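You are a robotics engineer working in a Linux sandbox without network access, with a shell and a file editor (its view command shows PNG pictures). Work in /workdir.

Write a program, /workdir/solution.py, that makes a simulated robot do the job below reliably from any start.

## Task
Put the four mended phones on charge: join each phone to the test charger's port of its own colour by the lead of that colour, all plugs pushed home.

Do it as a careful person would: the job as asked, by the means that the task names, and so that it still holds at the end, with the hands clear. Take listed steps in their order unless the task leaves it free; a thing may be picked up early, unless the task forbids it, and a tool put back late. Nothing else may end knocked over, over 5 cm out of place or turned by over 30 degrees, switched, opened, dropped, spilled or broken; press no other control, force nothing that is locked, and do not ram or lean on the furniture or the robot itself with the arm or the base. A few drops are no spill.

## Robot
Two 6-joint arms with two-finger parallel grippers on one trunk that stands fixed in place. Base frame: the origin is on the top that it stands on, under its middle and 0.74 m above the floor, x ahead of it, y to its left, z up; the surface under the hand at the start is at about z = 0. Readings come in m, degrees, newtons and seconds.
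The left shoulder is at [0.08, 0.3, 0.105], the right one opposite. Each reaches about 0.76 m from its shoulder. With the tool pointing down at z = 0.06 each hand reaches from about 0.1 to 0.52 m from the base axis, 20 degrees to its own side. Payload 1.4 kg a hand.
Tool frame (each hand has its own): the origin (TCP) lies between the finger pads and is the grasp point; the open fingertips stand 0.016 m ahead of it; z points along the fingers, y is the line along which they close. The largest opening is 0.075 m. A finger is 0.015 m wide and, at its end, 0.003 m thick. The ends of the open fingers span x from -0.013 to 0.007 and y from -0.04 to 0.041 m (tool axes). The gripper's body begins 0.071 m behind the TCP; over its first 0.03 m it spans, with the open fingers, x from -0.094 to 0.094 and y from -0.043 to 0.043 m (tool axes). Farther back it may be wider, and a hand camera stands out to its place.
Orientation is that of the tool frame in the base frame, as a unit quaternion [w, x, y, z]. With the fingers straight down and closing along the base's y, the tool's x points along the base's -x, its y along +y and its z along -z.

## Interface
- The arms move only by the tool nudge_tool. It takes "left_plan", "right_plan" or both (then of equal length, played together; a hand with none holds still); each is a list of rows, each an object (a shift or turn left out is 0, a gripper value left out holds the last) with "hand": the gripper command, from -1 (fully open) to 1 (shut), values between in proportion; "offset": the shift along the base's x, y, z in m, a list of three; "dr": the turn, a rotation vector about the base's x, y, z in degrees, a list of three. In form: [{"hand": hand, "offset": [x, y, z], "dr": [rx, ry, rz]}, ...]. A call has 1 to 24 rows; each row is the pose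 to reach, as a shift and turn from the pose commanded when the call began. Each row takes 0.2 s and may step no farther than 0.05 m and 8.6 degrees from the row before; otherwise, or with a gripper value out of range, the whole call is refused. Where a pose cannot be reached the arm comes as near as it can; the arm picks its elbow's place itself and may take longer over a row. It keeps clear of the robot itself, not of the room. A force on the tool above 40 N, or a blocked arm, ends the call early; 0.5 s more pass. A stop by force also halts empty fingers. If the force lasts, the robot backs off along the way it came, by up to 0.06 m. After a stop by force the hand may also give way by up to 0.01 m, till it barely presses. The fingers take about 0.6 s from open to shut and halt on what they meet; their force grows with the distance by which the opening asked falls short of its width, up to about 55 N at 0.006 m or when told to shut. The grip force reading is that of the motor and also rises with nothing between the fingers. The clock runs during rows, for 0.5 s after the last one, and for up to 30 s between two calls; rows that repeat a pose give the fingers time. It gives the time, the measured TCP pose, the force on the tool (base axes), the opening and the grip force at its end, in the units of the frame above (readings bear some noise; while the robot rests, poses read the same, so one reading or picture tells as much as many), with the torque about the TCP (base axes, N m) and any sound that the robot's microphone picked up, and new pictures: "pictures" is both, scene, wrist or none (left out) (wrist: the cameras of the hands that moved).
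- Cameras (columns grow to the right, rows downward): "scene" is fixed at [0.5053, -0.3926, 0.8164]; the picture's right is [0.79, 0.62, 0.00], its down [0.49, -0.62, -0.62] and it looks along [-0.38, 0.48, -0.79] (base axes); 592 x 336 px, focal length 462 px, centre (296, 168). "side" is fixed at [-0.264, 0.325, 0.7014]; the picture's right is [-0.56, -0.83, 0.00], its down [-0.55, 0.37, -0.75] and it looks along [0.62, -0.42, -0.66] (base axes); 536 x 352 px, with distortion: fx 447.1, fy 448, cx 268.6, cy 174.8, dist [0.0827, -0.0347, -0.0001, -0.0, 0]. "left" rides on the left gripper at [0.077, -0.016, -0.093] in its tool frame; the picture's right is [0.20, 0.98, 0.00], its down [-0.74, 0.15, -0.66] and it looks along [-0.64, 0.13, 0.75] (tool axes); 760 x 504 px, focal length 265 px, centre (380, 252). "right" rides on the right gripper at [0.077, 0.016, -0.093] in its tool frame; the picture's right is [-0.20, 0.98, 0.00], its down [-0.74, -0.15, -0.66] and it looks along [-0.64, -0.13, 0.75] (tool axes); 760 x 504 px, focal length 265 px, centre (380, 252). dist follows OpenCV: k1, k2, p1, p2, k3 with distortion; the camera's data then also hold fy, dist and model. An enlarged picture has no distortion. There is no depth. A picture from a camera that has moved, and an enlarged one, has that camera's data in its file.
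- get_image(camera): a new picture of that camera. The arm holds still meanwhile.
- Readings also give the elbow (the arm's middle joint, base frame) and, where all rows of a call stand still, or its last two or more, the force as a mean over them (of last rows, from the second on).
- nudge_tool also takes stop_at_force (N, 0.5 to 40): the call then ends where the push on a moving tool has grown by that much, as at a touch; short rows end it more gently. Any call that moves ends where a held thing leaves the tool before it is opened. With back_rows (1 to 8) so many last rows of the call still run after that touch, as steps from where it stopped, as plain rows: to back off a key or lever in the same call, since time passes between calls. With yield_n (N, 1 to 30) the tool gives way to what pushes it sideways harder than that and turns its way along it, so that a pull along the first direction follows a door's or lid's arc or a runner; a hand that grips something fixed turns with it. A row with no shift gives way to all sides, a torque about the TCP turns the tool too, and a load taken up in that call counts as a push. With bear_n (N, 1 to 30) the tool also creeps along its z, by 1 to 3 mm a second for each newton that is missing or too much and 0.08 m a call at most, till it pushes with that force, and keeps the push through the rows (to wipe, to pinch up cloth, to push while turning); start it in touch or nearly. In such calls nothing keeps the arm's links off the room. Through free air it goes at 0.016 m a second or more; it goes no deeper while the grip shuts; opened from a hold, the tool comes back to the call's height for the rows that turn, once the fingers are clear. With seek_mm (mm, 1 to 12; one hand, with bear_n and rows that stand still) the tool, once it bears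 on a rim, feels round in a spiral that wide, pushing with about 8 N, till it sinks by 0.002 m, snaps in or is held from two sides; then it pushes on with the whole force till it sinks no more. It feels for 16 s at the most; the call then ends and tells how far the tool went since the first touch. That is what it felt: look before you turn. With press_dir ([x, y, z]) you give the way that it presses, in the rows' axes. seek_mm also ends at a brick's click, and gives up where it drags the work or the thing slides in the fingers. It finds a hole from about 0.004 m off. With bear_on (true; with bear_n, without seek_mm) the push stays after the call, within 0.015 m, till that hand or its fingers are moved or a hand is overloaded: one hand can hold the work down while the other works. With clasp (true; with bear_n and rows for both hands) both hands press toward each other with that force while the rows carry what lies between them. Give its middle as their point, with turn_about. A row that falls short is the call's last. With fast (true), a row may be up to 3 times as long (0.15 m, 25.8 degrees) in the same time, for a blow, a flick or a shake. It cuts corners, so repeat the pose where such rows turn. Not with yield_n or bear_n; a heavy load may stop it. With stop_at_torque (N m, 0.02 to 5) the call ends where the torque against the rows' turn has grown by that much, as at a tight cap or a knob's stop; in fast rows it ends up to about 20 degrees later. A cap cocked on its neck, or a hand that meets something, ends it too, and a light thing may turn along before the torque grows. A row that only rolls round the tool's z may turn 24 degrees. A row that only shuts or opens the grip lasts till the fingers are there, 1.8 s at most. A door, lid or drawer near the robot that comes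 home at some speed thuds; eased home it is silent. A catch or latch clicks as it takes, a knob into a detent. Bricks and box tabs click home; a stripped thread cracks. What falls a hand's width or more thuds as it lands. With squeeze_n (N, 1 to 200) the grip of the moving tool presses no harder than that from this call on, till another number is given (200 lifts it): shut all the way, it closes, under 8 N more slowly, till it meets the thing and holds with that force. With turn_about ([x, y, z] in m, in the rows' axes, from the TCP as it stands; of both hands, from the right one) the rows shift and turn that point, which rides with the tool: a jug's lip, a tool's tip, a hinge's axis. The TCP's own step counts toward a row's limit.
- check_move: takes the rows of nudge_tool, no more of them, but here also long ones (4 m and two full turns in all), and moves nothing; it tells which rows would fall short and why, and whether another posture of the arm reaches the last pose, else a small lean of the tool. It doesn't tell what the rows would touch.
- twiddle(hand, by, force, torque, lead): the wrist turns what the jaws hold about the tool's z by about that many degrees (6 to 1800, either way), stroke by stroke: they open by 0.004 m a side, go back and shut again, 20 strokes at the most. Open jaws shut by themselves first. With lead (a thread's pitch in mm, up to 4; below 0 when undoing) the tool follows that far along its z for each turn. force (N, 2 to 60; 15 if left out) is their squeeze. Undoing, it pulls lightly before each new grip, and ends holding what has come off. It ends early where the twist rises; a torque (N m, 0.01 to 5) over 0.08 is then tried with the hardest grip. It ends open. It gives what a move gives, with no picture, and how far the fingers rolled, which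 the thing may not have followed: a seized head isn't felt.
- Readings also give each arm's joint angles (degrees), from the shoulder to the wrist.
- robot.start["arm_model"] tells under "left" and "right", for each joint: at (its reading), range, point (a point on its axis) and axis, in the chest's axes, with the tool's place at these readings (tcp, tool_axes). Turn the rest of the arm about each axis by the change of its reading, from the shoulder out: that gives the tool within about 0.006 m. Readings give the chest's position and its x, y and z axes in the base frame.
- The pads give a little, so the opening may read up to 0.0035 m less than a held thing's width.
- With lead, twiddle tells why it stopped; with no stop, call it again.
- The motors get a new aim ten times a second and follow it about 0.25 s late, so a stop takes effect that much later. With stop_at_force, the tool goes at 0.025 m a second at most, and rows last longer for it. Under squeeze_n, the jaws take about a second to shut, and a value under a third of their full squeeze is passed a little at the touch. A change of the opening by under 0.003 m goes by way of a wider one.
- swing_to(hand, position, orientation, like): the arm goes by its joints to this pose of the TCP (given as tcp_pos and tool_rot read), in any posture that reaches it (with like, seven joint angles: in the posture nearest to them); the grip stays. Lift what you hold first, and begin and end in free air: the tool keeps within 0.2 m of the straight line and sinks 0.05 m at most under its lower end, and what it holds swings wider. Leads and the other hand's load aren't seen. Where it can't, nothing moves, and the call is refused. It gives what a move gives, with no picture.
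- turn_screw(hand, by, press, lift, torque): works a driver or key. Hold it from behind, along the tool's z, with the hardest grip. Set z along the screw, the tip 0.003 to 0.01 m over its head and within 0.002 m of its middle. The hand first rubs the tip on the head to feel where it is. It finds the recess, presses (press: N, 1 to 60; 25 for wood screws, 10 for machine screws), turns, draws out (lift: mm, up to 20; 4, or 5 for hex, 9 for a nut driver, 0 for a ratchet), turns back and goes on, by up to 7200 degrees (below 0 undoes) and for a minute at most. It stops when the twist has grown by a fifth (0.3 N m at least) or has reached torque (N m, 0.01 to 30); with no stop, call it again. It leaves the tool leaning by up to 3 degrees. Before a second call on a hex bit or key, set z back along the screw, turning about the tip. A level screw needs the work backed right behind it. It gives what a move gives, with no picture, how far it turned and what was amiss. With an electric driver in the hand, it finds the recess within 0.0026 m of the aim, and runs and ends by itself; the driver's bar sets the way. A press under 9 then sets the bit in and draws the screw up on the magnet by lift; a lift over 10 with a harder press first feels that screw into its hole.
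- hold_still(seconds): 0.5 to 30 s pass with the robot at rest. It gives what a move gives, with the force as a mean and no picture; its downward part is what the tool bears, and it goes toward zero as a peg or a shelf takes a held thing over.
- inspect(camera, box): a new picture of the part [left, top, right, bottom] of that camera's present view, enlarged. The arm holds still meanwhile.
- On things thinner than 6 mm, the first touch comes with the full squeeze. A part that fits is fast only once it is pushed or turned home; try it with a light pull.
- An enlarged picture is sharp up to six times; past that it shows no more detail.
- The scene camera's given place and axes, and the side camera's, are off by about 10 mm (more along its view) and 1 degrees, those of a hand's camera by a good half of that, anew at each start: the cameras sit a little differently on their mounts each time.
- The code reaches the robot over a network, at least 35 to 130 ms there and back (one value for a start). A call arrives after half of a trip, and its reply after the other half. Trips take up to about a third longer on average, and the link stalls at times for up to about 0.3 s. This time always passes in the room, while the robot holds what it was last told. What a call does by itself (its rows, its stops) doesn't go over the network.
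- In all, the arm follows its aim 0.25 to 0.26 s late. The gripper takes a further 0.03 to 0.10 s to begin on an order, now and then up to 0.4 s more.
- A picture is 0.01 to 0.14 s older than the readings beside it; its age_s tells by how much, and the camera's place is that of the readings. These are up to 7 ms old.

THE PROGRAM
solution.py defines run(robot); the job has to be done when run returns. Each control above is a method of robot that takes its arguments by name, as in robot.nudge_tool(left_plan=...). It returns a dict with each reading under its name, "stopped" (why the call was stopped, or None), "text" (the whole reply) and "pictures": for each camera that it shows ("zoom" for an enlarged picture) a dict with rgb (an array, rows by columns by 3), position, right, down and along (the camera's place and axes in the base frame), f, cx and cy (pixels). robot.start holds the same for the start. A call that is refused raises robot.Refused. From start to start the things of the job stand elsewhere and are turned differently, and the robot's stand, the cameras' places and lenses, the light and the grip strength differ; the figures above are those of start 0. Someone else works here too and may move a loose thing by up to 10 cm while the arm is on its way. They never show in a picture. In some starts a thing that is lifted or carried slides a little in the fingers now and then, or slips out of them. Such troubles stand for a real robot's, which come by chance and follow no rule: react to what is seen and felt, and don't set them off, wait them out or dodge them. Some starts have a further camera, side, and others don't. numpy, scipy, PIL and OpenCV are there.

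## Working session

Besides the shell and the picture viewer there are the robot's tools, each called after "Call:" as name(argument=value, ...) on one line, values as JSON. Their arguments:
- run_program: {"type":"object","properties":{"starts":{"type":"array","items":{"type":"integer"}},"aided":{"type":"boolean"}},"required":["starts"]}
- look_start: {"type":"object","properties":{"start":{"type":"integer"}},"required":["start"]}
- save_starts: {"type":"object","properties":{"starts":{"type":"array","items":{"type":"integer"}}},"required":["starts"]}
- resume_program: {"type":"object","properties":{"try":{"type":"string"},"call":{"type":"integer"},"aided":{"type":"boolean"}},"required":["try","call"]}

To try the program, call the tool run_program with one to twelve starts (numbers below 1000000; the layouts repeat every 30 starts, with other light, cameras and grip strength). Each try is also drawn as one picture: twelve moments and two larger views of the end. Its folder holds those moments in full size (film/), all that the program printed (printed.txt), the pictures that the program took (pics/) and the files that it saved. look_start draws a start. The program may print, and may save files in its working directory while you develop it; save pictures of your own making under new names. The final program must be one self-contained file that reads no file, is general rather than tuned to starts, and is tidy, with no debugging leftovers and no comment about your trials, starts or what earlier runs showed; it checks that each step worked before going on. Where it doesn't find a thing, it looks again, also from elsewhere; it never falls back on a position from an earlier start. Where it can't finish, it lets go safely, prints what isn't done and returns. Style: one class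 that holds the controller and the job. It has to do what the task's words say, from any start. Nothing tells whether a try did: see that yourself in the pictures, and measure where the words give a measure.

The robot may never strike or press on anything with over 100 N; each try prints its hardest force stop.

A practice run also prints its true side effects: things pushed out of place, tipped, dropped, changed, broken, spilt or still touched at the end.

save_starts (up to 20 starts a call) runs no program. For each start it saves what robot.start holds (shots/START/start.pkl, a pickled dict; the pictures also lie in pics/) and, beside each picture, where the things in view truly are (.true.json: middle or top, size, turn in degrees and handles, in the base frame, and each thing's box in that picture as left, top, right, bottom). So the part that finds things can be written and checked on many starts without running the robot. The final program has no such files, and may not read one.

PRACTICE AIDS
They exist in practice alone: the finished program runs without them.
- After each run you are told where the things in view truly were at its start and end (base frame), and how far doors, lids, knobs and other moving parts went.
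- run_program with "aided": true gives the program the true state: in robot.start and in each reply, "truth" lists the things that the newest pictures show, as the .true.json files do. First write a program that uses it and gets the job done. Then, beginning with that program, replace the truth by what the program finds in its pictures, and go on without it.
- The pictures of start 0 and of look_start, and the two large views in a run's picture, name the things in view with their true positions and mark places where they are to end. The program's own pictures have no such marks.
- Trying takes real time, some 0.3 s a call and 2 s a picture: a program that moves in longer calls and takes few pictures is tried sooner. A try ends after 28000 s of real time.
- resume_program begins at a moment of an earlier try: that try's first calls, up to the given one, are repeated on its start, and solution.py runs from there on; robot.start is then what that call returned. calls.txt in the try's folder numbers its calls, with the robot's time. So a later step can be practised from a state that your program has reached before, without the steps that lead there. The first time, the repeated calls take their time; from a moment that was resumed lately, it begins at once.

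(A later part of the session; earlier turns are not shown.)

```bash
cd /workdir && cat src/e_plan.py src/z_dev.py; cat scratch/e12.py; ls; ls tools
```

```text
    # ------------------------------------------------------------ choosing the next move

    def seat(self, name):
        """Pose of a plug that is pushed home."""
        return self.ports[name] @ frame([-BODY[name[1]][0] / 2, 0, 0])

    def takers(self, name, plug):
        """The hands that can grip a plug at this pose."""
        key = name[1], plug.round(3).tobytes()
        if key not in self.reach:
            grip = plug @ grip_pose(name[1])
            self.reach[key] = [hand for hand in HANDS if self.can_reach(hand, grip, raised(grip, TRAVEL_HEIGHT))]
        return self.reach[key]

    def carriers(self, name, plug, place=None):
        """The hands that can take a plug from this pose to a place, or else into its port; the best one first."""
        place = frame([0.015, 0, 0]) @ self.seat(name) if place is None else place
        hands = [hand for hand in self.takers(name, plug) if hand in self.takers(name, place)]
        return sorted(hands, key=lambda hand: -self.arms[hand]["side"] * (plug[1, 3] + 2 * place[1, 3]))

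    def side_of(self, name):
        """Whether a plug lay to the left (1) or right (-1) of its partner at first; its cable is untwisted so."""
        wide, narrow = (self.plugs.get((name[0], kind)) for kind in KINDS)
        if name[0] not in self.sides and wide is not None and narrow is not None:
            self.sides[name[0]] = np.sign(apply(inv(wide), narrow[:3, 3])[1])
        return self.sides.get(name[0], 0) * (1 if name[1] == "narrow" else -1)

    def depth(self, plug):
        """How far a plug lies from the row of ports."""
        return -apply(inv(self.row), plug[:3, 3])[0]

    def span(self, colour):
        """Plan view of a lead once it is plugged in."""
        if colour not in self.spans:
            self.spans[colour] = lead_shape(*(self.seat((colour, kind)) for kind in KINDS))
        return self.spans[colour]

    def is_opposite(self, colour, other):
        """Whether a lead's narrow plug lay on the side that faces away from the phone of the given other colour."""
        across = self.ports[other, "narrow"][1, 3] - self.ports[colour, "wide"][1, 3]
        return self.side_of((colour, "narrow")) * across < 0

    def is_crossed(self, colour):
        """Whether a lead's narrow plug has to be carried over its own cable, which then sweeps the table."""
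        return self.is_opposite(colour, colour)

    def overlaps(self, upper, lower):
        """The places where one lead lies on another."""
        return [place for *pair, place in self.crossings if pair == [upper, lower]]

    def headroom(self, colour, name, plug):
        """How far a lead, once plugged in, stays from a plug at this pose, and from where its partner tows it."""
        poses = [plug]
        if name[1] == "narrow" and partner_of(name) not in self.done and self.is_crossed(name[0]):
            poses.append(towed(plug, self.seat(partner_of(name)), self.side_of(name)))
        return min(outside(pose, self.span(colour)) for pose in poses) + 1.0 * (self.depth(plug) > SIDING - 0.02)

    def is_caught(self, colour, name):
        """Whether the cable of a plug, on that plug's half, lies on a lead that is to sweep the table."""
        plug, other = self.plugs[name], self.plugs.get(partner_of(name), self.plugs[name])
        lane = np.arange(-0.13, 0.01, 0.01)
        return self.is_crossed(colour) and any(room_round(plug, place, lane) < room_round(other, place, lane) + 0.02
                                               for place in self.overlaps(name[0], colour))

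    def in_the_way(self, colour, name):
        """Whether a plug has to be laid aside before a lead is plugged in."""
        hung_over = self.headroom(colour, name, self.plugs[name]) < 0.032
        return name[0] != colour and (hung_over or self.is_caught(colour, name))

    def crowds(self, colour, name):
        """Whether a lead lies where the fingers have to come down for a plug, other than right beneath it."""
        plug = self.plugs[name]
        beneath = any(room_round(plug, place) < 0.015 for place in self.overlaps(name[0], colour))
        return colour != name[0] and not beneath and room_round(plug, self.cables[colour]) < BODY[name[1]][1] / 2 + 0.008

    def loose(self):
        return [colour for colour in COLOURS if any(name[0] == colour for name in self.plugs)]

    def lead_order(self):
        """The order of the loose leads that needs the fewest and the easiest moves out of the way."""
        colours = self.loose()
        costs = np.zeros((len(colours), len(colours)))  # of taking the row's lead before the column's
        for (k, colour), (name, plug) in product(enumerate(colours), self.plugs.items()):
            own = colours.index(name[0])
            if own == k:
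                continue
            if self.in_the_way(colour, name):
                aside = frame([self.depth(plug) - SIDING, 0, 0]) @ plug
                costs[k, own] += 1.0 + 1.0 * bool(self.overlaps(colour, name[0])) + 1.0 * (not self.takers(name, aside))
            costs[k, own] += 4.0 * (self.is_crossed(name[0]) and not self.is_opposite(name[0], colour))
            costs[own, k] += 0.9 * self.crowds(colour, name) + 0.3 * self.setbacks[name]
            costs[own, k] += 10.0 * ((colour, "wide") in self.done)
        best = min(permutations(range(len(colours))), key=lambda order: np.triu(costs[np.ix_(order, order)]).sum())
        return [colours[k] for k in best]

    def clutter(self, name, places, order, aside):
        """For each place, how much the other leads speak against laying a plug there; those aside are yet to move."""
        others = [colour for colour in COLOURS if colour != name[0]]
        cables = np.vstack([self.cables[colour] for colour in others])
        sweepers = np.vstack([self.cables[colour] for colour in others if colour in order and self.is_crossed(colour)]
                             + [np.zeros((0, 2))])
        heads = {key: plug for key, plug in self.plugs.items() if key[0] != name[0]}
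        lanes = [[self.row[0, 3] - SIDING, plug[1, 3]] for key, plug in heads.items() if key in aside]
        points = np.reshape([plug[:2, 3] for plug in heads.values()] + lanes, (-1, 2))
        loops = [lead_shape(*(heads[colour, kind] for kind in KINDS)) for colour in others
                 if all((colour, kind) in heads for kind in KINDS)]
        spans = [self.span(colour) for colour in others if (colour, "narrow") in self.done]
        earlier = order[:order.index(name[0])]
        return np.array([
            np.interp(room_round(place, cables, (-0.02, -0.005, 0.01)), [0.008, 0.02, 0.04], [1.5, 0.4, 0])
            + np.interp(room_round(place, points, np.arange(-0.08, 0.01, 0.01)), [0.015, 0.045], [2.5, 0])
            + np.interp(room_round(place, sweepers, np.arange(-0.12, 0.01, 0.01)), [0.01, 0.03], [2.5, 0])
            + 1.0 * any(outside(place, loop) < 0 for loop in loops)
            + 6.0 * any(outside(place, span) < 0.03 for span in spans)
            + sum(np.interp(self.headroom(colour, name, place), [0.034, 0.036, 0.08], [3 if k else 10, 1.5, 0])
                  for k, colour in enumerate(earlier))
            for place in places])

    def resting_place(self, name, order, aside):
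        """The best place to lay a plug out of the way, on its own side of its partner: (cost, pose or None)."""
        plug, partner, side = self.plugs[name], partner_of(name), self.side_of(name)
        other = self.seat(partner) if partner in self.done else self.plugs.get(partner)
        across, choices = np.arange(-0.30, 0.33, 0.01), []
        for depth in (0.09, 0.125, 0.16, SIDING, SIDING + 0.02):
            places = [self.middle() @ frame([-depth, y, BODY[name[1]][2] / 2 - PORT_HEIGHT]) for y in across]
            costs = self.clutter(name, places, order, aside)
            y = np.array([place[1, 3] for place in places])
            if partner in aside:
                costs += np.interp(y - side * 0.06, y, costs + 15 * np.abs(y - other[1, 3]), 9, 9)
            for cost, place in zip(costs + 15 * np.abs(y - plug[1, 3]), places):
                cost += 5.0 * abs(depth - self.depth(plug)) + 3.0 * (gap(place, plug)[0] < 0.03)
                if other is not None:
                    cost += np.interp(side * apply(inv(other), place[:3, 3])[1], [0.0, 0.03, 0.055], [6, 2, 0])
                    cost += 30 * max(0.0, gap(place, other)[0] - TETHER)
                choices.append((cost, place))
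        for cost, place in sorted(choices, key=lambda choice: choice[0]):
            if self.carriers(name, plug, place) and (partner not in self.done or self.carriers(name, place)):
                return cost, place
        return np.inf, None

    def next_move(self):
        """The next move: (name of a plug, place to lay it or None to plug it in)."""
        order = self.lead_order()
        name = next((order[0], kind) for kind in KINDS if (order[0], kind) in self.plugs)
        aside = [key for key in self.plugs if self.shifts[key] < 3 and self.in_the_way(name[0], key)]
        if not aside or all(any(self.crowds(colour, key) for colour in order) for key in aside):
            first = aside[0] if aside else name
            crowd = [key for key in self.plugs if self.crowds(key[0], first) and self.shifts[key] < 2
                     and not any(self.crowds(colour, key) or self.overlaps(colour, key[0]) for colour in order)]
            aside = sorted(crowd, key=lambda key: gap(self.plugs[key], self.plugs[first])[0])[:1] or aside
        if not aside and not self.carriers(name, self.plugs[name]):
            aside = [name]
        aside += [partner_of(key) for key in aside if self.is_caught(name[0], key) and partner_of(key) not in aside
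                  and partner_of(key) in self.plugs and self.shifts[partner_of(key)] < 3]
        self.note("PLAN", order, aside)
        moves = []
        for key in aside:
            cost, place = self.resting_place(key, order, aside)
            cost += self.setbacks[key] + 1.5 * self.shifts[key] - 1.5 * self.in_the_way(name[0], key)
            cost += sum(5.0 * self.crowds(colour, key) + 4.0 * bool(self.overlaps(colour, key[0])) for colour in order)
            moves += [(cost, key, place)] * (place is not None)
        return min(moves, key=lambda move: move[0])[1:] if moves else (name, None)

    # ------------------------------------------------------------ the job

    def make(self, name, place):
        """Plug a plug in, or lay it at a place; where that fails, the plug goes back to where it lay."""
        hands = self.carriers(name, self.plugs[name], place)
        self.note("MOVE", *hands[:1] or ["none"], name, fmt(self.plugs[name]), "->", place is not None and fmt(place))
        try:
            if not hands:
                raise Trouble("no hand can reach the plug")
            self.pick(hands[0], name)
            if place is None:
                self.insert()
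            else:
                self.put_down(place)
                self.shifts[name] += 1
            self.setbacks[name] = 0
        except Trouble as trouble:
            self.note("TROUBLE", trouble)
            self.setbacks[name] += 1
            self.put_back()
        self.scores.clear()
        self.traced.clear()

    def put_back(self):
        """Lay a held plug back where it was picked up, or just let go if it is no longer held properly."""
        if self.held:
            try:
                self.check_grip()
                self.put_down(self.plugs[self.held["name"]])
            except Trouble:
                if self.held:
                    self.let_go()

    def choose(self):
        """The next move, once the plugs that it depends on have been seen afresh; None if no loose plug is found."""
        for _ in range(14):
            self.find_missing()
            if not self.plugs:
                return None
            name, place = self.next_move()
            needed = list(self.plugs) if name[1] == "wide" and place is None else [name]
            stale = [key for key in needed if key not in self.scores]
            bends = [colour for colour in self.loose() if colour not in self.traced and self.is_crossed(colour)
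                     and len(self.loose()) > 1 and (colour == name[0] or place is not None)]
            if stale:
                self.look_for(min(stale, key=lambda key: self.arms[self.looker(self.plugs[key][1, 3])]["parked"]))
            elif bends:
                self.trace(bends[0])
            else:
                break
        return (name, place) if name in self.plugs else None

    def work(self):
        """Look, choose a move and make it, till all plugs are in."""
        for _ in range(self.MOVES):
            if len(self.done) == len(self.ports):
                self.check_ports()
                if len(self.done) == len(self.ports):
                    return
            move = self.choose()
            if move is None or self.setbacks[move[0]] > 2:
                return
            self.make(*move)
            self.checkpoint()
            for name in (move[0], partner_of(move[0])):
                if name in self.plugs and name not in self.scores:
                    self.look_for(name)

    MOVES = 20

    def checkpoint(self):
        pass


import pickle, time, traceback, copy, os
np.set_printoptions(precision=2, suppress=True, linewidth=170)
LOG=open('log.txt','w'); print(os.getcwd(),file=LOG)
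class Link:
    def __init__(self, robot): self._r=robot; self.n=0; self.start=robot.start; self.Refused=robot.Refused; self.truth={}
    def __getattr__(self, name):
        f=getattr(self._r,name)
        def g(**k):
            self.n+=1
            r=f(**k)
            if r.get('truth'):
                t=r['truth']; t=t['things'] if isinstance(t,dict) else t
                self.truth={x['name']:x for x in t}
            return r
        return g
class Dev(PhoneCharging):
    def __init__(self, robot, resume=None):
        robot=Link(robot); self.pics=[]; self.marks={}
        if resume:
            n,st=pickle.load(open(f'/workdir/runs/{resume[0]}/dev.pkl','rb'))['marks'][resume[1]]
            self.__dict__.update(st); self.robot=robot; robot.n=n
        else: super().__init__(robot)
    def note(self, *w): print(f"[{self.reading['clock']:.0f}|{self.robot.n}]", *w, file=LOG, flush=True)
    def look(self, *a, **k):
        pic = super().look(*a, **k)
        d={k: v for k, v in pic.items() if k!='rgb'}; d.update(mount=self.arms[pic['hand']]['mount'].copy(), clock=self.reading['clock'], n=self.robot.n, truth=self.robot.truth, width=self.reading[pic['hand']+'_grip_width'])
        self.pics.append(d)
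        return pic
    def state(self):
        st={k: v for k, v in self.__dict__.items() if k not in ('robot', 'pics', 'marks')}
        st['reading']={k:v for k,v in st['reading'].items() if k!='pictures'}
        return copy.deepcopy(st)
    def mark(self, name):
        self.marks[name]=(self.robot.n,self.state()); self.note('MARK',name,self.robot.n)
    def checkpoint(self):
        self.mark(f'm{len(self.marks)}'); self.dump()
    def dump(self):
        pickle.dump(dict(pics=self.pics, state=self.state(), marks=self.marks), open('dev.pkl', 'wb'))
def fmt(T): return f"{T[:3,3]*1e3} {np.degrees(rotvec(T[:3,:3]))}"
RESUME=None
def run(robot):
    job = Dev(robot, RESUME)
    try: experiment(job)
    except Exception as e: traceback.print_exc(file=LOG); LOG.flush(); print('EXC',repr(e)[:80])
    job.dump()
def tr(job,colour,cam='scene',box=None):
    if cam: job.robot.inspect(camera=cam,box=box) if box else job.robot.get_image(camera=cam)
    out=[]
    for k in (f'narrow {colour} plug',f'wide {colour} plug'):
        t=job.robot.truth.get(k); out.append(t and f"{(np.array(t['centre'])*1e3).astype(int)} yaw {t.get('yaw',0)+90:.0f} tilt {t.get('tilt')} z {t.get('foot_top_z')}")
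    job.note('   TRUE',*out)
def experiment(job):
    if not RESUME: job.survey(); job.mark('survey')
    job.work()
    job.mark('end')
    for h in HANDS:
        if not job.arms[h]['parked']: job.park(h)
    print('done',len(job.done))
__pycache__
mk.sh
pics
runs
scratch
shots
solution.py
src
start0
tools
dev.py
ed.py
ins.py
mv.py
ov.py
plib.py
plot.py
sheet.py
show.py
sm.py
sn.py
v0.py
```

```bash
cd /workdir && cat tools/mv.py tools/ov.py tools/sm.py tools/ed.py tools/dev.py scratch/plan2.py scratch/pp.sh; ls runs | tail -30; ls runs/026_start4 runs/026_start4/film
```

```text
#!/usr/bin/env python3
"""compact move list: mv.py RUN [starts]"""
import sys,glob,re
for f in sorted(glob.glob(f'/workdir/runs/{sys.argv[1]}_start*/log.txt'),key=lambda f:int(f.split('start')[1].split('/')[0])):
    s=f.split('start')[1].split('/')[0]
    if len(sys.argv)>2 and s not in sys.argv[2:]: continue
    out=[]
    for l in open(f):
        w=l.split()
        if len(w)<2: continue
        n=w[0].strip('[]').split('|')[-1]
        if w[1]=='MOVE':
            v=[[float(x) for x in g.split()] for g in re.findall(r'\[([^\]|]*)\]',l.split(']',1)[1])]
            out.append(f"\n  {n} {w[2][0]}:{w[3][2].upper()}{w[4][1]}({v[0][0]:.0f},{v[0][1]:.0f},{v[1][2]:.0f})"+(f">({v[2][0]:.0f},{v[2][1]:.0f},{v[3][2]:.0f})" if len(v)>2 else ''))
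        elif w[1]=='TRY': out.append('IN' if 'True' in l else 'miss')
        elif w[1] in('TROUBLE','SEND','LOST','NOTE'): out.append(f'!{n} '+' '.join(w[2:])[:60])
        elif 'Error' in l or 'Trouble:' in l: out.append('\n  '+l.strip()[:150])
    print('==',s,' '.join(out).replace('\n  ',' | ') if len(sys.argv)<=2 else ' '.join(out))
#!/usr/bin/env python3
"""ov.py cols scale RUN:n,n,.. : top views merged from the overlook pictures taken just before each call number"""
import os
exec(open('/workdir/tools/dev.py').read())
def top(D,pics,sc=int(os.environ.get("SC",1000))):
    st=D['state']; c=np.mean([p[:3,3] for p in st['ports'].values()],0)
    y,x=np.meshgrid(c[1]+0.31-np.arange(int(0.62*sc))/sc, c[0]+0.02-np.arange(int(0.30*sc))/sc)
    P=np.stack([x,y,0*x+0.004],-1); out=np.zeros(x.shape+(3,),np.uint8); best=np.full(x.shape,1e9)
    for p in pics:
        L=apply(inv(p['pose']),P); u=project(p,L); ok=in_picture(p,u)&(L[...,2]>0.02)
        rgb=sample(p['rgb'].astype(np.float32),u); d=np.linalg.norm(P-p['pose'][:3,3],axis=-1)+1e3*(sample(finger_mask(p).astype(np.float32),u)>0.5)
        sel=ok&(d<best); out[sel]=rgb[sel][:,::-1]; best[sel]=d[sel]
    return out
ims=[]
for a in sys.argv[3:]:
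    r,ns=a.split(':'); D=load(r)
    for n in ns.split(','):
        pics=[]
        for p in [p for p in D['pics'] if p['n']<=int(n)][::-1]:
            if p['f']<400: pics.append(get(D,p['n']))
            elif pics: break
        im=top(D,pics); cv2.putText(im,f'{r}:{n}',(5,25),0,0.8,(255,255,255),2); ims.append(im)
save(ims,int(sys.argv[1]),float(sys.argv[2]))
#!/usr/bin/env python3
"""sm.py cols scale RUN:n,n,n RUN:n ... : pictures at or before call numbers (upright)"""
exec(open('/workdir/tools/dev.py').read())
ims=[]
for a in sys.argv[3:]:
    r,ns=a.split(':'); D=load(r)
    for n in ns.split(','):
        n=max(p['n'] for p in D['pics'] if p['n']<=int(n))
        p=get(D,n); im=bgr(p,min(1.6,150/p['rgb'].mean()))[::-1,::-1].copy(); cv2.putText(im,f'{r}:{n}',(5,28),0,1,(255,255,255),2); ims.append(im)
save(ims,int(sys.argv[1]),float(sys.argv[2]))
def sub(p,*pairs):
    p='/workdir/src/'+p; s=open(p).read()
    for a,b in pairs:
        assert s.count(a)==1,(p,a,s.count(a)); s=s.replace(a,b)
    open(p,'w').write(s)
def block(p,a,b,new):
    p='/workdir/src/'+p; s=open(p).read(); i=s.index(a); j=s.index(b,i+1) if b else len(s); open(p,'w').write(s[:i]+new+s[j:])
import sys,pickle,time,json,glob; sys.path.insert(0,'/workdir/tools')
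from sheet import *
exec(''.join(open(_f).read() for _f in sorted(glob.glob('/workdir/src/[a-y]_*.py'))))
np.set_printoptions(precision=2,suppress=True,linewidth=170)
def fmt(T): return f"{T[:3,3]*1e3} {np.degrees(rotvec(T[:3,:3]))}"
def load(run):
    d='/workdir/runs/'+(run if 'start' in run else run.replace('_','_start'))
    D=pickle.load(open(d+'/dev.pkl','rb'))
    files=[f for f in sorted(glob.glob(d+'/pics/*.png'),key=lambda f:int(f.split('/')[-1].split('_')[0])) if not f.split('/')[-1].startswith('000') and 'scene' not in f and 'side' not in f]
    files=files[len(files)-len(D['pics']):]
    for p,f in zip(D['pics'],files): p['file']=f
    D['dir']=d
    return D
def get(D,n):
    p=dict([p for p in D['pics'] if p['n']==n][0]); p['rgb']=cv2.imread(p['file'])[...,::-1].copy(); return p
def bgr(p,gain=1.0): return np.clip(p['rgb'][...,::-1]*gain,0,255).astype(np.uint8).copy()
def poly(img,pts,col=(255,255,255),closed=True): cv2.polylines(img,[(np.asarray(pts)*16).astype(np.int32)],closed,col,1,cv2.LINE_AA,4)
def dots(img,pts,col=(0,255,255)):
    for u in pts: cv2.circle(img,tuple((u*16).astype(int)),16,col,-1,cv2.LINE_AA,4)
def crop(img,u,h=120):
    u=np.asarray(u).astype(int); P=cv2.copyMakeBorder(img,h,h,h,h,0); return P[u[1]:u[1]+2*h,u[0]:u[0]+2*h]
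def save(ims,cols=4,scale=1.0,name='a'): cv2.imwrite(f'/workdir/scratch/{name}.png',sheet(ims,cols,scale))
exec(open('/workdir/scratch/plan1.py').read().split("def cables")[0])
def curve(j,c):
    P=[j.seat((c,k)) if (c,k) in j.done else j.plugs[c,k] for k in KINDS]
    pts=lead_shape(*P); t=np.linspace(0,len(pts)-1,150); return P,np.c_[[np.interp(t,np.arange(len(pts)),pts[:,a]) for a in (0,1)]].T
def cables(j,rank):
    cv={}
    for c in COLOURS:
        P,cv[c]=curve(j,c); j.cables[c]=np.vstack([cv[c]]+[apply(p,CORNERS*[.012,.007,0])[:,:2] for p in P])
    j.crossings=[(a,b,cv[a][cdist(cv[a],cv[b]).min(1).argmin()]) for a in COLOURS for b in COLOURS if rank[a]>rank[b] and cdist(cv[a],cv[b]).min()<0.002]
rank0=dict(zip(sys.argv[1].split(','),range(4)))
for s in map(int,sys.argv[2:]):
    j,fx,cy=setup(s); out=[]; t0=time.time(); rank={c:rank0[c[0]] for c in COLOURS}
    cables(j,rank); out.append(str([a[0]+'/'+b[0] for a,b,_ in j.crossings]))
    for i in range(20):
        if not j.plugs: break
        cables(j,rank); name,place=j.next_move(); p=partner_of(name); rank[name[0]]=10+i
        if place is None:
            out.append(f"{name[0][0].upper()}{name[1][0]}"); j.done.add(name); j.plugs.pop(name)
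            if p in j.plugs: j.plugs[p]=towed(j.plugs[p],j.seat(name),j.side_of(p))
        else:
            out.append(f"{name[0][0]}{name[1][0]}({(j.plugs[name][1,3]-cy)*1e3:.0f}>{(place[1,3]-cy)*1e3:.0f},{j.depth(place)*1e3:.0f})"); j.plugs[name]=place; j.shifts[name]+=1
    print(s,len(out)-1,*out,f'{time.time()-t0:.0f}s',flush=True)
cd /workdir; (python3 scratch/plan2.py $1 $(seq 0 14) > scratch/p1.txt 2>&1 & python3 scratch/plan2.py $1 $(seq 15 29) > scratch/p2.txt 2>&1; wait); cat scratch/p1.txt scratch/p2.txt | sed -E 's/([GYRB])w \1n/\1/g'
022_start9
023_start0
023_start1
023_start2
023_start6
024_start0
024_start1
024_start12
024_start16
024_start18
024_start2
024_start20
024_start23
024_start27
024_start6
024_start8
024_start9
025_start0
026_start0
026_start10
026_start13
026_start17
026_start2
026_start21
026_start26
026_start27
026_start3
026_start4
026_start6
026_start7
runs/026_start4:
calls.txt
dev.pkl
film
film.png
log.txt
pics
printed.txt
solution.py

runs/026_start4/film:
00_0s.png
01_25s.png
02_73s.png
03_96s.png
04_147s.png
05_185s.png
06_263s.png
07_326s.png
08_458s.png
09_572s.png
10_750s.png
11_829s.png
```

View /workdir/start0/pics/000_scene.png

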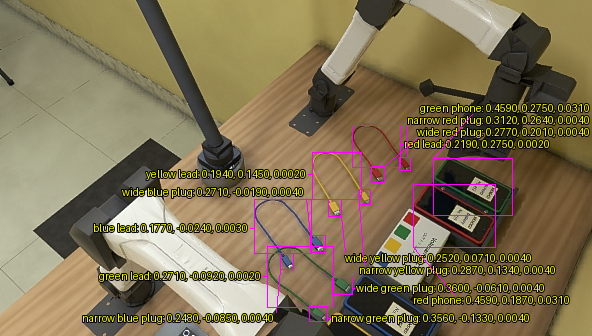

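```bash
cd /workdir && python3 tools/mv.py 026; cat scratch/plan1.py | head -40; cat scratch/lay.py
```

```text
== 0  | 48 r:Bn(258,-82,-18)>(179,-80,1)  | 66 r:Gn(363,-129,0)>(201,-190,1) !75 None clock: 138.4 !75 the right arm did not get through its move  | 86 r:Gw(321,-54,9)>(199,-80,1)  | 104 r:Gn(245,-106,45)>(201,-190,1) !113 None clock: 218.8 !113 the right arm did not get through its move  | 124 r:Gn(244,-112,45)>(201,-190,1) !135 None clock: 266.3 !135 the right arm did not get through its move
== 2  | 46 l:Yw(324,45,-36)>(243,51,1)  | 64 l:Yn(346,109,-27)>(241,121,1)  | 83 l:Gw(396,-36,18) IN  | 111 l:Gn(416,-91,-18) IN  | 139 r:Bw(312,-46,18) IN  | 166 r:Bn(405,-100,0) IN  | 191 l:Rn(313,236,0)>(307,292,1)  | 207 l:Rw(303,163,-18)>(343,243,1)  | 223 l:Rn(305,292,9)>(342,303,1)  | 239 l:Rw(346,237,27)>(308,232,1)  | 253 l:Rw(303,233,9)>(343,243,1)  | 269 l:Yw(213,105,-45) miss IN  | 305 r:Yn(415,60,-9) !314 the fingers do not get round the plug  | 325 r:Yn(419,59,-9) !332 the fingers do not get round the plug  | 336 r:Yn(419,59,-9) !342 the fingers do not get round the plug
== 3  | 44 l:Rw(363,184,9)>(227,180,2)  | 62 r:Yw(371,45,9)>(214,-30,2)  | 80 l:Yn(269,91,9)>(212,30,2)  | 96 l:Gw(369,74,-18) IN  | 120 l:Gn(387,-35,0) IN  | 148 r:Yw(215,-34,0) IN  | 179 r:Bn(297,-129,18)>(237,-130,2)  | 193 r:Yn(276,108,72) miss IN  | 233 l:Rw(227,180,-9) miss IN  | 270 l:Rn(285,232,72) IN  | 294 r:Bw(254,-99,-27) !304 the plug has slipped in the fingers  | 310 r:Bw(256,-104,-27) IN  | 333 r:Bn(275,-185,-72) !338 the right arm cannot reach  | 344 r:Bn(277,-186,-72) !349 the right arm cannot reach  | 355 r:Bn(280,-187,-72) IN
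== 4  | 46 l:Yw(340,71,-27)>(218,75,-2)  | 62 l:Yn(332,131,-27)>(240,134,-2)  | 81 l:Gw(364,-12,-27) IN  | 106 l:Gn(339,-80,-36) IN  | 129 l:Rn(299,208,-18)>(316,271,-2)  | 145 l:Rn(309,271,0)>(352,290,-2)  | 161 l:Rw(275,141,-36)>(349,230,-2) !169 the fingers do not get round the plug  | 173 l:Rw(276,142,-45)>(349,230,-2)  | 189 l:Rw(346,230,0)>(314,231,-2)  | 205 l:Rw(310,232,0)>(349,230,-2)  | 221 l:Rn(328,294,0)>(353,320,-2)  | 241 l:Yw(203,115,-54) miss IN  | 279 r:Yn(333,124,9) IN  | 319 r:Rw(313,34,99) IN  | 343 r:Rn(231,15,126)>(239,114,-2)  | 361 l:Rn(293,71,0) IN  | 387 r:Bw(263,-132,9) !395 the plug is not where it was  | 397 r:Bw(264,-135,9) !403 the plug is not where it was  | 405 r:Bw(264,-134,9) !413 the plug is not where it was
== 6  | 46 l:Yw(398,99,0)>(206,107,0)  | 62 l:Yn(247,155,-36)>(205,157,0)  | 81 l:Gw(322,79,0) IN  | 107 l:Gn(386,-31,0) IN  | 135 r:Bw(359,-169,27) IN  | 159 r:Bn(374,-188,-36) IN  | 186 l:Yw(202,106,9) IN  | 212 r:Yn(245,169,90) IN  | 243 l:Rw(255,75,18) miss IN  | 280 r:Rn(193,193,108)>(260,157,0)  | 296 l:Rn(268,159,45) IN
== 7  | 44 l:Yn(368,190,9)>(222,169,0)  | 70 l:Gw(360,-2,-9) IN  | 95 l:Yw(290,112,18)>(242,109,0)  | 112 l:Gn(360,-72,-36) IN  | 138 r:Bw(341,-134,-27) IN  | 162 r:Bn(316,-200,-63) IN  | 187 l:Yw(236,111,9) miss miss IN  | 241 r:Yn(269,137,72) IN  | 266 l:Rw(299,171,-9) IN  | 287 l:Rn(334,226,63) IN
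== 10  | 46 l:Rw(314,179,18)>(230,170,-1)  | 64 l:Yn(378,66,-0)>(209,100,-1)  | 82 l:Yw(338,15,9)>(228,40,-1)  | 98 l:Yw(242,49,36)>(208,30,-1)  | 117 l:Yw(218,43,36)>(228,10,-1)  | 134 l:Gw(269,-34,-9) IN  | 159 l:Gn(319,-114,-54) IN  | 185 r:Bw(361,-156,-18) IN  | 207 r:Bn(341,-220,-54) IN  | 235 l:Yw(340,114,45) IN  | 258 r:Yn(219,112,90) IN  | 284 l:Rw(231,168,-9) miss miss IN  | 329 l:Rn(288,224,72) IN
== 13  | 46 l:Yw(360,85,0)>(173,95,-2)  | 62 l:Yn(223,132,-27)>(175,155,-2)  | 81 l:Gw(347,-22,-18) IN  | 107 l:Gn(327,-90,-27) IN  | 134 r:Bw(251,-135,9) IN  | 156 r:Bn(283,-198,-54) IN  | 183 l:Yw(172,91,0) IN  | 207 r:Yn(210,146,81) IN  | 233 l:Rw(207,180,-9) !234 stopped in row 10 (left hand): the arm was blocked (forearm  !234 the left arm did not get through its move  | 236 l:Rw(207,180,-9) !237 stopped in row 10 (left hand): the arm was blocked (forearm  !237 the left arm did not get through its move  | 239 l:Rw(208,180,-9) !240 stopped in row 10 (left hand): the arm was blocked (forearm  !240 the left arm did not get through its move
== 17  | 46 r:Gn(273,-3,-27)>(179,-0,-0) !54 None clock: 90.2 !54 the right arm did not get through its move  | 65 l:Gw(254,61,-18)>(179,70,-0)  | 81 r:Bw(302,-56,18)>(178,-60,-0)  | 99 r:Gn(212,7,9)>(179,10,-0)  | 117 l:Yw(266,152,-36) IN  | 143 l:Yn(323,206,27) IN  | 166 l:Rw(283,263,9) IN  | 187 l:Rn(281,324,54) IN  | 210 l:Gw(179,75,-0) IN  | 234 l:Gn(208,6,-81) IN  | 257 l:Bw(173,-57,-0) IN  | 279 l:Bn(213,-101,-81) IN
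== 21  | 44 r:Gn(310,-69,-36)>(223,-72,0)  | 63 r:Bw(398,-196,-9)>(244,-182,0)  | 79 l:Yw(401,40,27) IN  | 104 r:Yn(375,107,27) IN  | 133 l:Rw(373,195,-27) miss IN  | 168 l:Rn(384,205,36) IN  | 194 l:Gw(285,-11,-18) IN  | 220 l:Gn(257,-88,-81) IN  | 244 r:Bw(244,-183,9) miss IN  | 277 r:Bn(307,-213,-72) IN
== 26  | 46 r:Gn(329,-76,-18)>(214,-74,1)  | 63 r:Gw(345,-15,-18)>(212,-14,1)  | 81 r:Gw(226,-29,-27)>(267,-12,1)  | 97 r:Gn(189,-63,-18)>(234,-73,1)  | 113 r:Gw(263,-17,-9)>(233,-23,1)  | 129 l:Yw(295,47,18) miss IN  | 173 r:Yn(333,147,54) IN  | 201 l:Rw(306,194,0) IN  | 222 l:Rn(321,232,63) IN  | 249 r:Gw(340,-101,-45) IN  | 272 l:Gn(235,-95,-54) miss IN  | 314 r:Bw(263,-117,-18) IN  | 335 l:Bn(265,-195,-81)>(271,-162,1)  | 350 r:Bn(286,-167,-45) IN
== 27  | 43 r:Gw(314,-26,27)>(209,-22,2)  | 59 r:Gn(253,-87,18)>(211,-82,2)  | 82 l:Rn(317,151,0)>(202,187,2)  | 103 r:Bw(375,-161,-36)>(268,-130,2)  | 130 l:Rn(210,192,27)>(257,199,2)  | 146 l:Rn(254,200,9)>(222,198,2)  | 162 l:Rw(268,96,0)>(259,149,2)  | 178 l:Rw(256,149,9)>(330,122,2)  | 196 l:Rw(327,119,9)>(328,172,2)  | 212 l:Yw(354,58,-36) miss IN  | 254 l:Yn(382,178,54)>(294,151,2)  | 268 r:Yn(307,163,45) miss IN  | 311 r:Rw(335,-71,72) miss miss IN  | 366 r:Rn(186,10,135)>(225,118,2) !369 the plug is not where it was  | 374 r:Rn(154,78,135)>(225,118,2) !379 the plug is not where it was  | 384 r:Rn(156,81,135)>(225,118,2) !393 the fingers do not get round the plug
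exec(open('/workdir/scratch/reach2.py').read().split("if __name__")[0])
def setup(s):
    r=R(); r.start=pickle.load(open(f'/workdir/shots/{s}/start.pkl','rb')); j=PhoneCharging(r); T=truth(s)
    ph=([(T[c+' phone']['centre'],c) for c in off if c+' phone' in T]+[([0.459,0.275],'green')])[0]; fx=ph[0][0]-0.074; cy=ph[0][1]-off[ph[1]]
    j.row=level([fx,0,0.031],0)
    for c in COLOURS:
        for k in KINDS:
            j.ports[c,k]=level([fx,cy+(off if k=='narrow' else offw)[c],0.031],0)
            t=T[f'{k} {c} plug']; j.plugs[c,k]=level(t['centre'],np.radians(t['yaw']+90))
    return j,fx,cy
def cables(j):
    for c in COLOURS:
        P=[j.seat((c,k)) if (c,k) in j.done else j.plugs[c,k] for k in KINDS]
        pts=lead_shape(*P); t=np.linspace(0,len(pts)-1,150); pts=np.c_[[np.interp(t,np.arange(len(pts)),pts[:,a]) for a in (0,1)]].T
        j.cables[c]=np.vstack([np.c_[pts,np.full(150,0.002)]]+[[[*p[:2,3],0.007]] for p in P])
for s in map(int,sys.argv[1:]):
    j,fx,cy=setup(s); out=[]; log=[]; j.note=lambda *w: log.append(w); t0=time.time()
    for _ in range(16):
        if not j.plugs: break
        cables(j); m=j.next_move(); name,place=m; cost=log[-1][1][0][0]
        p=partner_of(name)
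        if place is None:
            out.append(f"{name[0][0].upper()}{name[1][0]}"+(f"{cost}" if cost>1.2 else '')); j.done.add(name); j.plugs.pop(name)
            if p in j.plugs: j.plugs[p]=towed(j.plugs[p],j.seat(name))
        else:
            out.append(f"{name[0][0]}{name[1][0]}>({(place[1,3]-cy)*1e3:.0f},{(fx-place[0,3])*1e3:.0f}){cost}"); j.plugs[name]=place; j.shifts[name]+=1
    print(s,len(out),*out,f'{time.time()-t0:.0f}s',flush=True)
exec(open('/workdir/tools/dev.py').read())
out=[]
COL=dict(red=(40,40,220),green=(40,160,40),blue=(220,80,30),yellow=(0,190,230))
for s in range(30):
    T={}
    for f in glob.glob(f'/workdir/shots/{s}/pics/*.true.json'):
        for t in json.load(open(f))['things']: T[t['name']]=t
    im=np.full((250,440,3),255,np.uint8)
    def P(p): return (int((0.42-p[1])*550),int((0.50-p[0])*550))
    off=dict(green=.215,red=.127,blue=-.127,yellow=-.215)
    ph=([(T[c+' phone']['centre'],c) for c in off if c+' phone' in T]+[([0.56,0.275],'green')])[0]; fx=ph[0][0]-0.074; cy=ph[0][1]-off[ph[1]]
    for c,y in list(off.items())+[('red',.054),('green',.018),('yellow',-.018),('blue',-.054)]:
        w=0.036 if abs(y)>0.1 else 0.013
        cv2.rectangle(im,P((fx,cy+y+w)),P((fx+0.03,cy+y-w)),COL[c],-1)
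    for c in COL:
        ends=[]
        for k,W in (('wide',9),('narrow',5)):
            t=T.get(f'{k} {c} plug')
            if not t: continue
            a=np.radians(t['yaw']+90); d=np.array([np.cos(a),np.sin(a),0]); m=np.array(t['centre'])
            cv2.line(im,P(m-d*0.012),P(m+d*0.015),COL[c],W); ends.append((m,d))
        if len(ends)==2:
            d=ends[0][1]; mid=(ends[0][0]+ends[1][0])/2-d*0.105; r=(ends[0][0]-ends[1][0])/2
            pts=[ends[0][0]]+[mid+r*np.cos(a)-d*0.036*np.sin(a) for a in np.linspace(0,np.pi,9)]+[ends[1][0]]
            cv2.polylines(im,[np.array([P(p) for p in pts])],False,COL[c],2)
    cv2.circle(im,P((0.08,0.3)),8,(0,0,0),-1); cv2.circle(im,P((0.08,-0.3)),8,(0,0,0),-1)
    cv2.putText(im,str(s),(5,22),0,0.8,(0,0,0),2); cv2.rectangle(im,(0,0),(439,249),(0,0,0),1); out.append(im)
save(out,5,0.85)
```

```bash
cd /workdir && python3 scratch/lay.py
```

```text
(no output)
```

View /workdir/scratch/a.png

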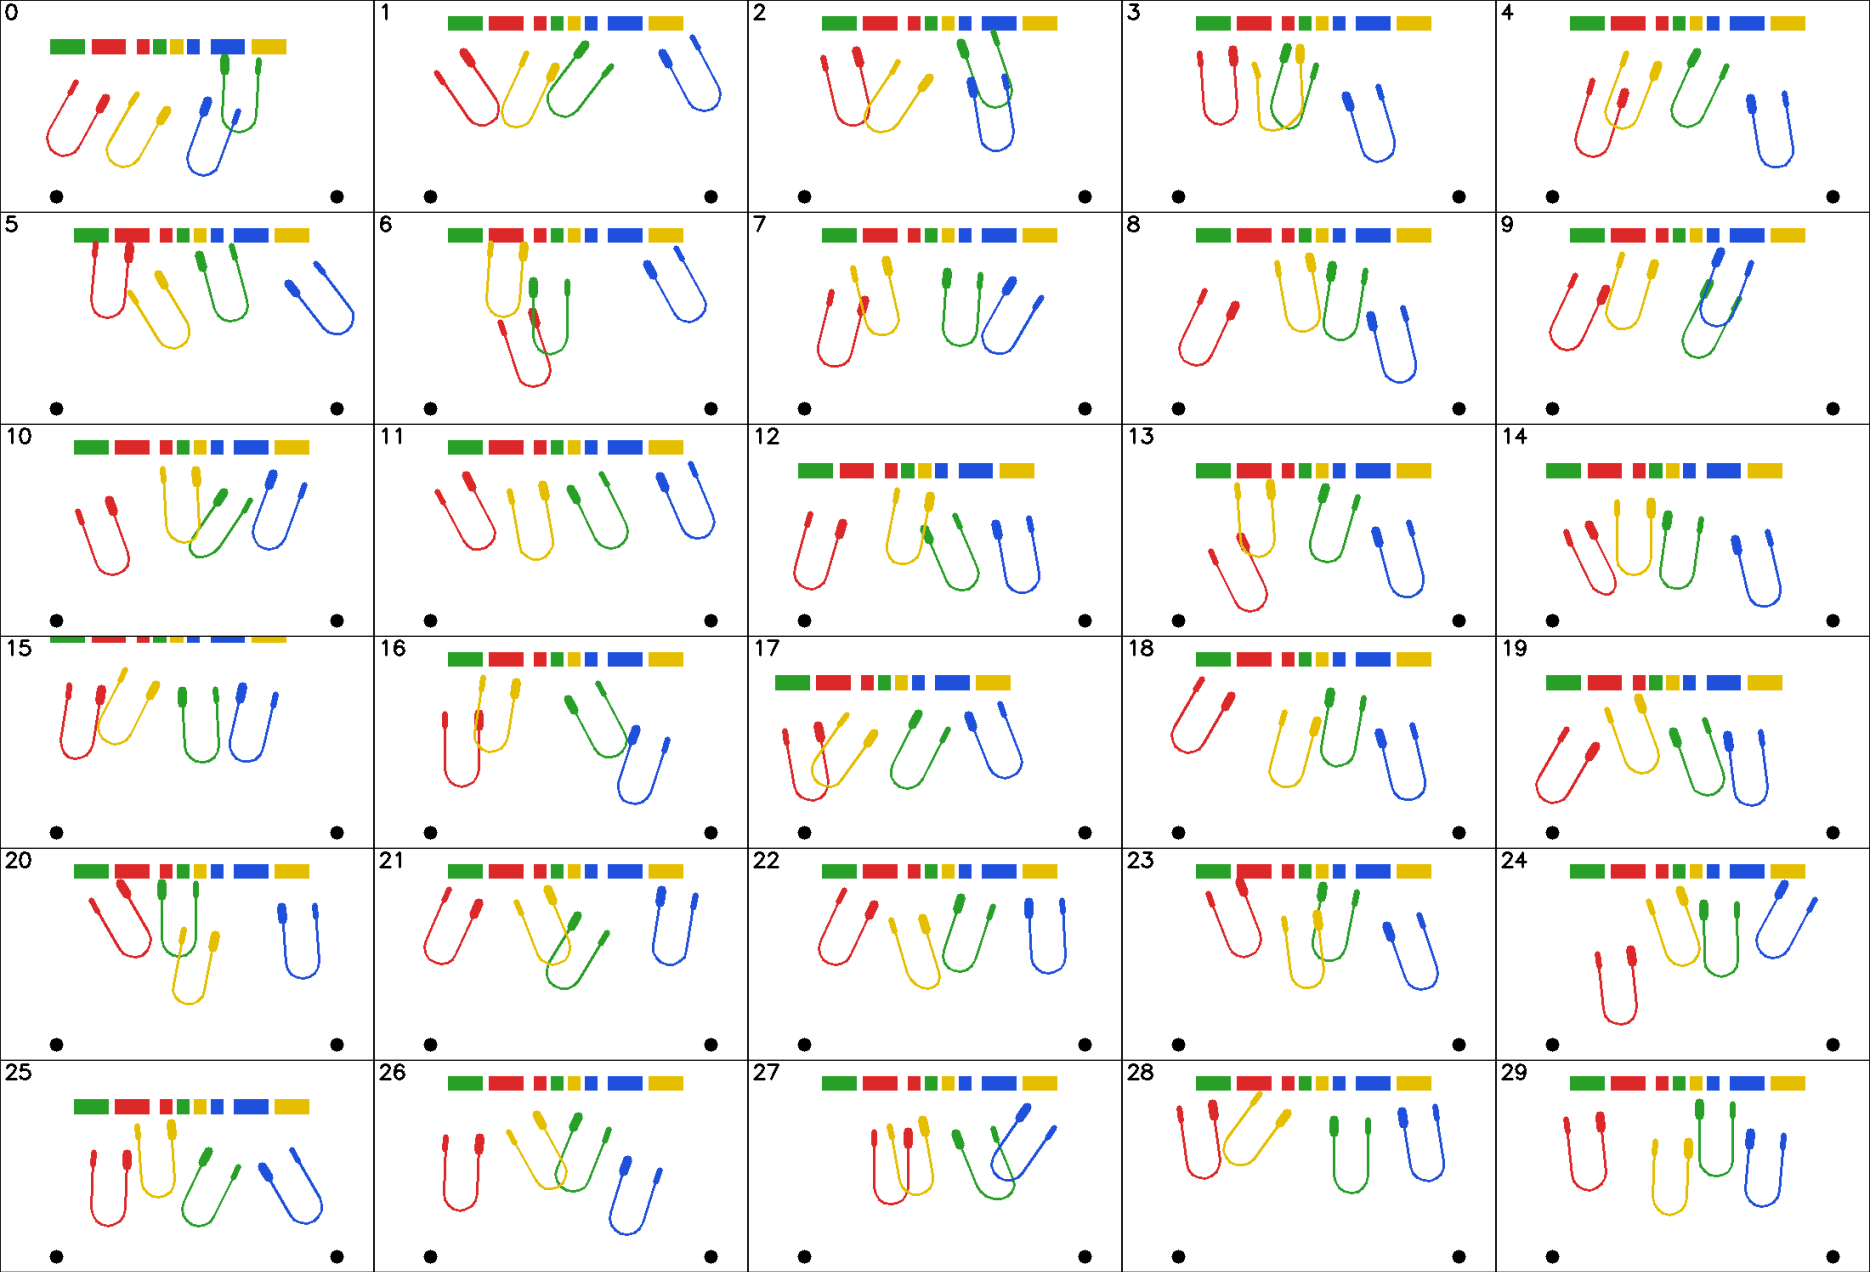

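```bash
cd /workdir && cat scratch/ds.py scratch/f3.py; grep -n "close\|down \|held" runs/026_start4/log.txt | tail -12; grep -n "close\|down \|held" runs/026_start3/log.txt | sed -n '/|29[0-9]\]/,/|32[0-9]\]/p'
```

```text
exec(open('/workdir/tools/dev.py').read())
import re
def dataset(runs):
    out=[]
    for r in runs:
        D=load(r); name=None; lines=open(D['dir']+'/log.txt').read().split('\n')
        for i,l in enumerate(lines):
            w=l.split()
            if len(w)<2: continue
            if w[1]=='MOVE': name=(w[3][2:-2],w[4][1:-2]); hand=w[2]; v=[[float(x) for x in g.split()] for g in re.findall(r'\[([^\]|]*)\]',l.split(']',1)[1])]; last=level(np.array(v[0])/1e3,np.radians(v[1][2])); k=0
            if w[1]=='close' and name:
                n=int(w[0].strip('[]').split('|')[1])
                v=[[float(x) for x in g.split()] for g in re.findall(r'\[([^\]|]*)\]',l.split(']',1)[1])]
                out.append(dict(run=r,n=n,name=name,hand=hand,guess=last,down=k>0,D=D)); k+=1
                if v: last=unrolled(frame(np.array(v[0])/1e3,rot(np.radians(v[1]))))
    return out
def tipoff(pic,plug,kind):
    tool=pic['pose']@inv(pic['mount']); return (apply(inv(unrolled(plug))@tool,TIP)-apply(grip_pose(kind),TIP))*1e3
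exec(open('/workdir/scratch/ds.py').read())
S=[s for s in dataset(['023_0','023_1','023_2','023_6']) if s['down'] and not (s['run']=='023_0' and s['n']>275)]
print(len(S)); res={}
t=time.time()
for s in S:
    pic=get(s['D'],s['n']); colour,kind=s['name']
    guess, cover = inv(pic["pose"]) @ s['guess'], other_colours(pic, colour)
    turns = [guess[:3, :3] @ rot([0, 0, yaw]) for yaw in np.radians(np.arange(-16, 17, 4))]
    score, _, pose = match_plug(pic, colour, guess[:3, 3], turns, [kind], 0.008, cover)
    fit=fit_plug(pic, colour, kind, pose, [0.005, 0.005, 0.003, 3, 1, 8], hidden=cover)
    res.setdefault((s['run'],s['hand']),[]).append(f"{s['n']}{colour[0]}{kind[0]}:{tipoff(pic,pic['pose']@fit['pose'],kind)[2]:.1f}/{fit['share']*100:.0f}" if fit else 'none')
for k,v in res.items(): print(k,*v)
print(time.time()-t)
509:[778|393]   down [ 2.72 -0.42  4.2 ] [-4.3  -0.44 -2.64] [-0.18  0.19 -0.53]
510:[783|395]   close 0.48 (np.float64(0.33), '[ 241.48 -134.93    5.89] [-0.94 -2.    5.36]') 0.35 0.33 0.33
518:[792|399]   close 0.94 (np.float64(0.95), '[ 266.46 -131.92    5.55] [ 0.02 -2.7   7.44]') 0.95
519:[796|401]   close 0.75 (np.float64(0.39), '[ 255.06 -133.43    4.51] [-14.41  -3.72   6.84]') 0.39 0.29 0.36
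520:[796|401]   down [11.37 -0.87  1.58] [-11.1   -0.91   3.4 ] [-0.15  0.4  -0.05]
521:[800|403]   close 0.5 (np.float64(0.34), '[ 252.13 -133.89    2.02] [-0.77 -3.15  6.59]') 0.34 0.27 0.33
529:[808|407]   close 0.94 (np.float64(0.95), '[ 266.12 -131.78    5.5 ] [ 0.16 -2.7   7.53]') 0.95
530:[812|409]   close 0.72 (np.float64(0.34), '[ 256.31 -133.28    2.42] [-11.49  -3.65   6.26]') 0.34 0.27 0.38
531:[812|409]   down [ 9.17 -0.31  3.64] [-9.97 -0.28  0.61] [-0.09  0.39 -0.68]
532:[816|411]   close 0.53 (np.float64(0.34), '[ 251.31 -133.93    1.77] [-1.18 -3.27  6.06]') 0.34 0.26 0.33
533:[816|411]   down [ 5.1  -0.26  4.24] [-6.46 -0.22 -1.68] [ 0.01  0.15 -0.45]
534:[821|413]   close 0.49 (np.float64(0.33), '[ 241.6  -134.89    5.71] [-0.99 -2.84  5.21]') 0.35 0.33 0.34
386:[565|296]   close 0.93 (np.float64(0.95), '[256.56 -98.75   7.42] [ -1.45  -1.28 -29.13]') 0.95
387:[568|298]   close 0.92 (np.float64(0.7), '[254.74 -97.73   7.69] [ -2.07   0.57 -30.7 ]') 0.78 0.70
388:[568|298]   down [ 2.26 -2.16  0.32] [-1.71 -2.14  0.55] [-0.3  -1.47 -1.56]
393:[581|304]   held (np.float64(0.32), np.float64(2.7), '[ 1.32 -0.06  2.35] [-0.   -1.59  0.01]')
403:[597|312]   close 0.93 (np.float64(0.72), '[ 257.14 -102.38    7.2 ] [ -0.85  -1.62 -22.46]') 0.72
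404:[600|314]   close 0.91 (np.float64(0.86), '[ 256.56 -101.5     7.37] [ -1.46   0.05 -23.3 ]') 0.92 0.86
405:[600|314]   down [ 1.19 -2.09  0.28] [-0.71 -2.06  0.14] [-0.13 -1.49 -0.9 ]
410:[613|320]   held (np.float64(0.32), np.float64(2.5), '[ 1.63 -0.04  1.92] [-0.07 -0.39  0.04]')
```

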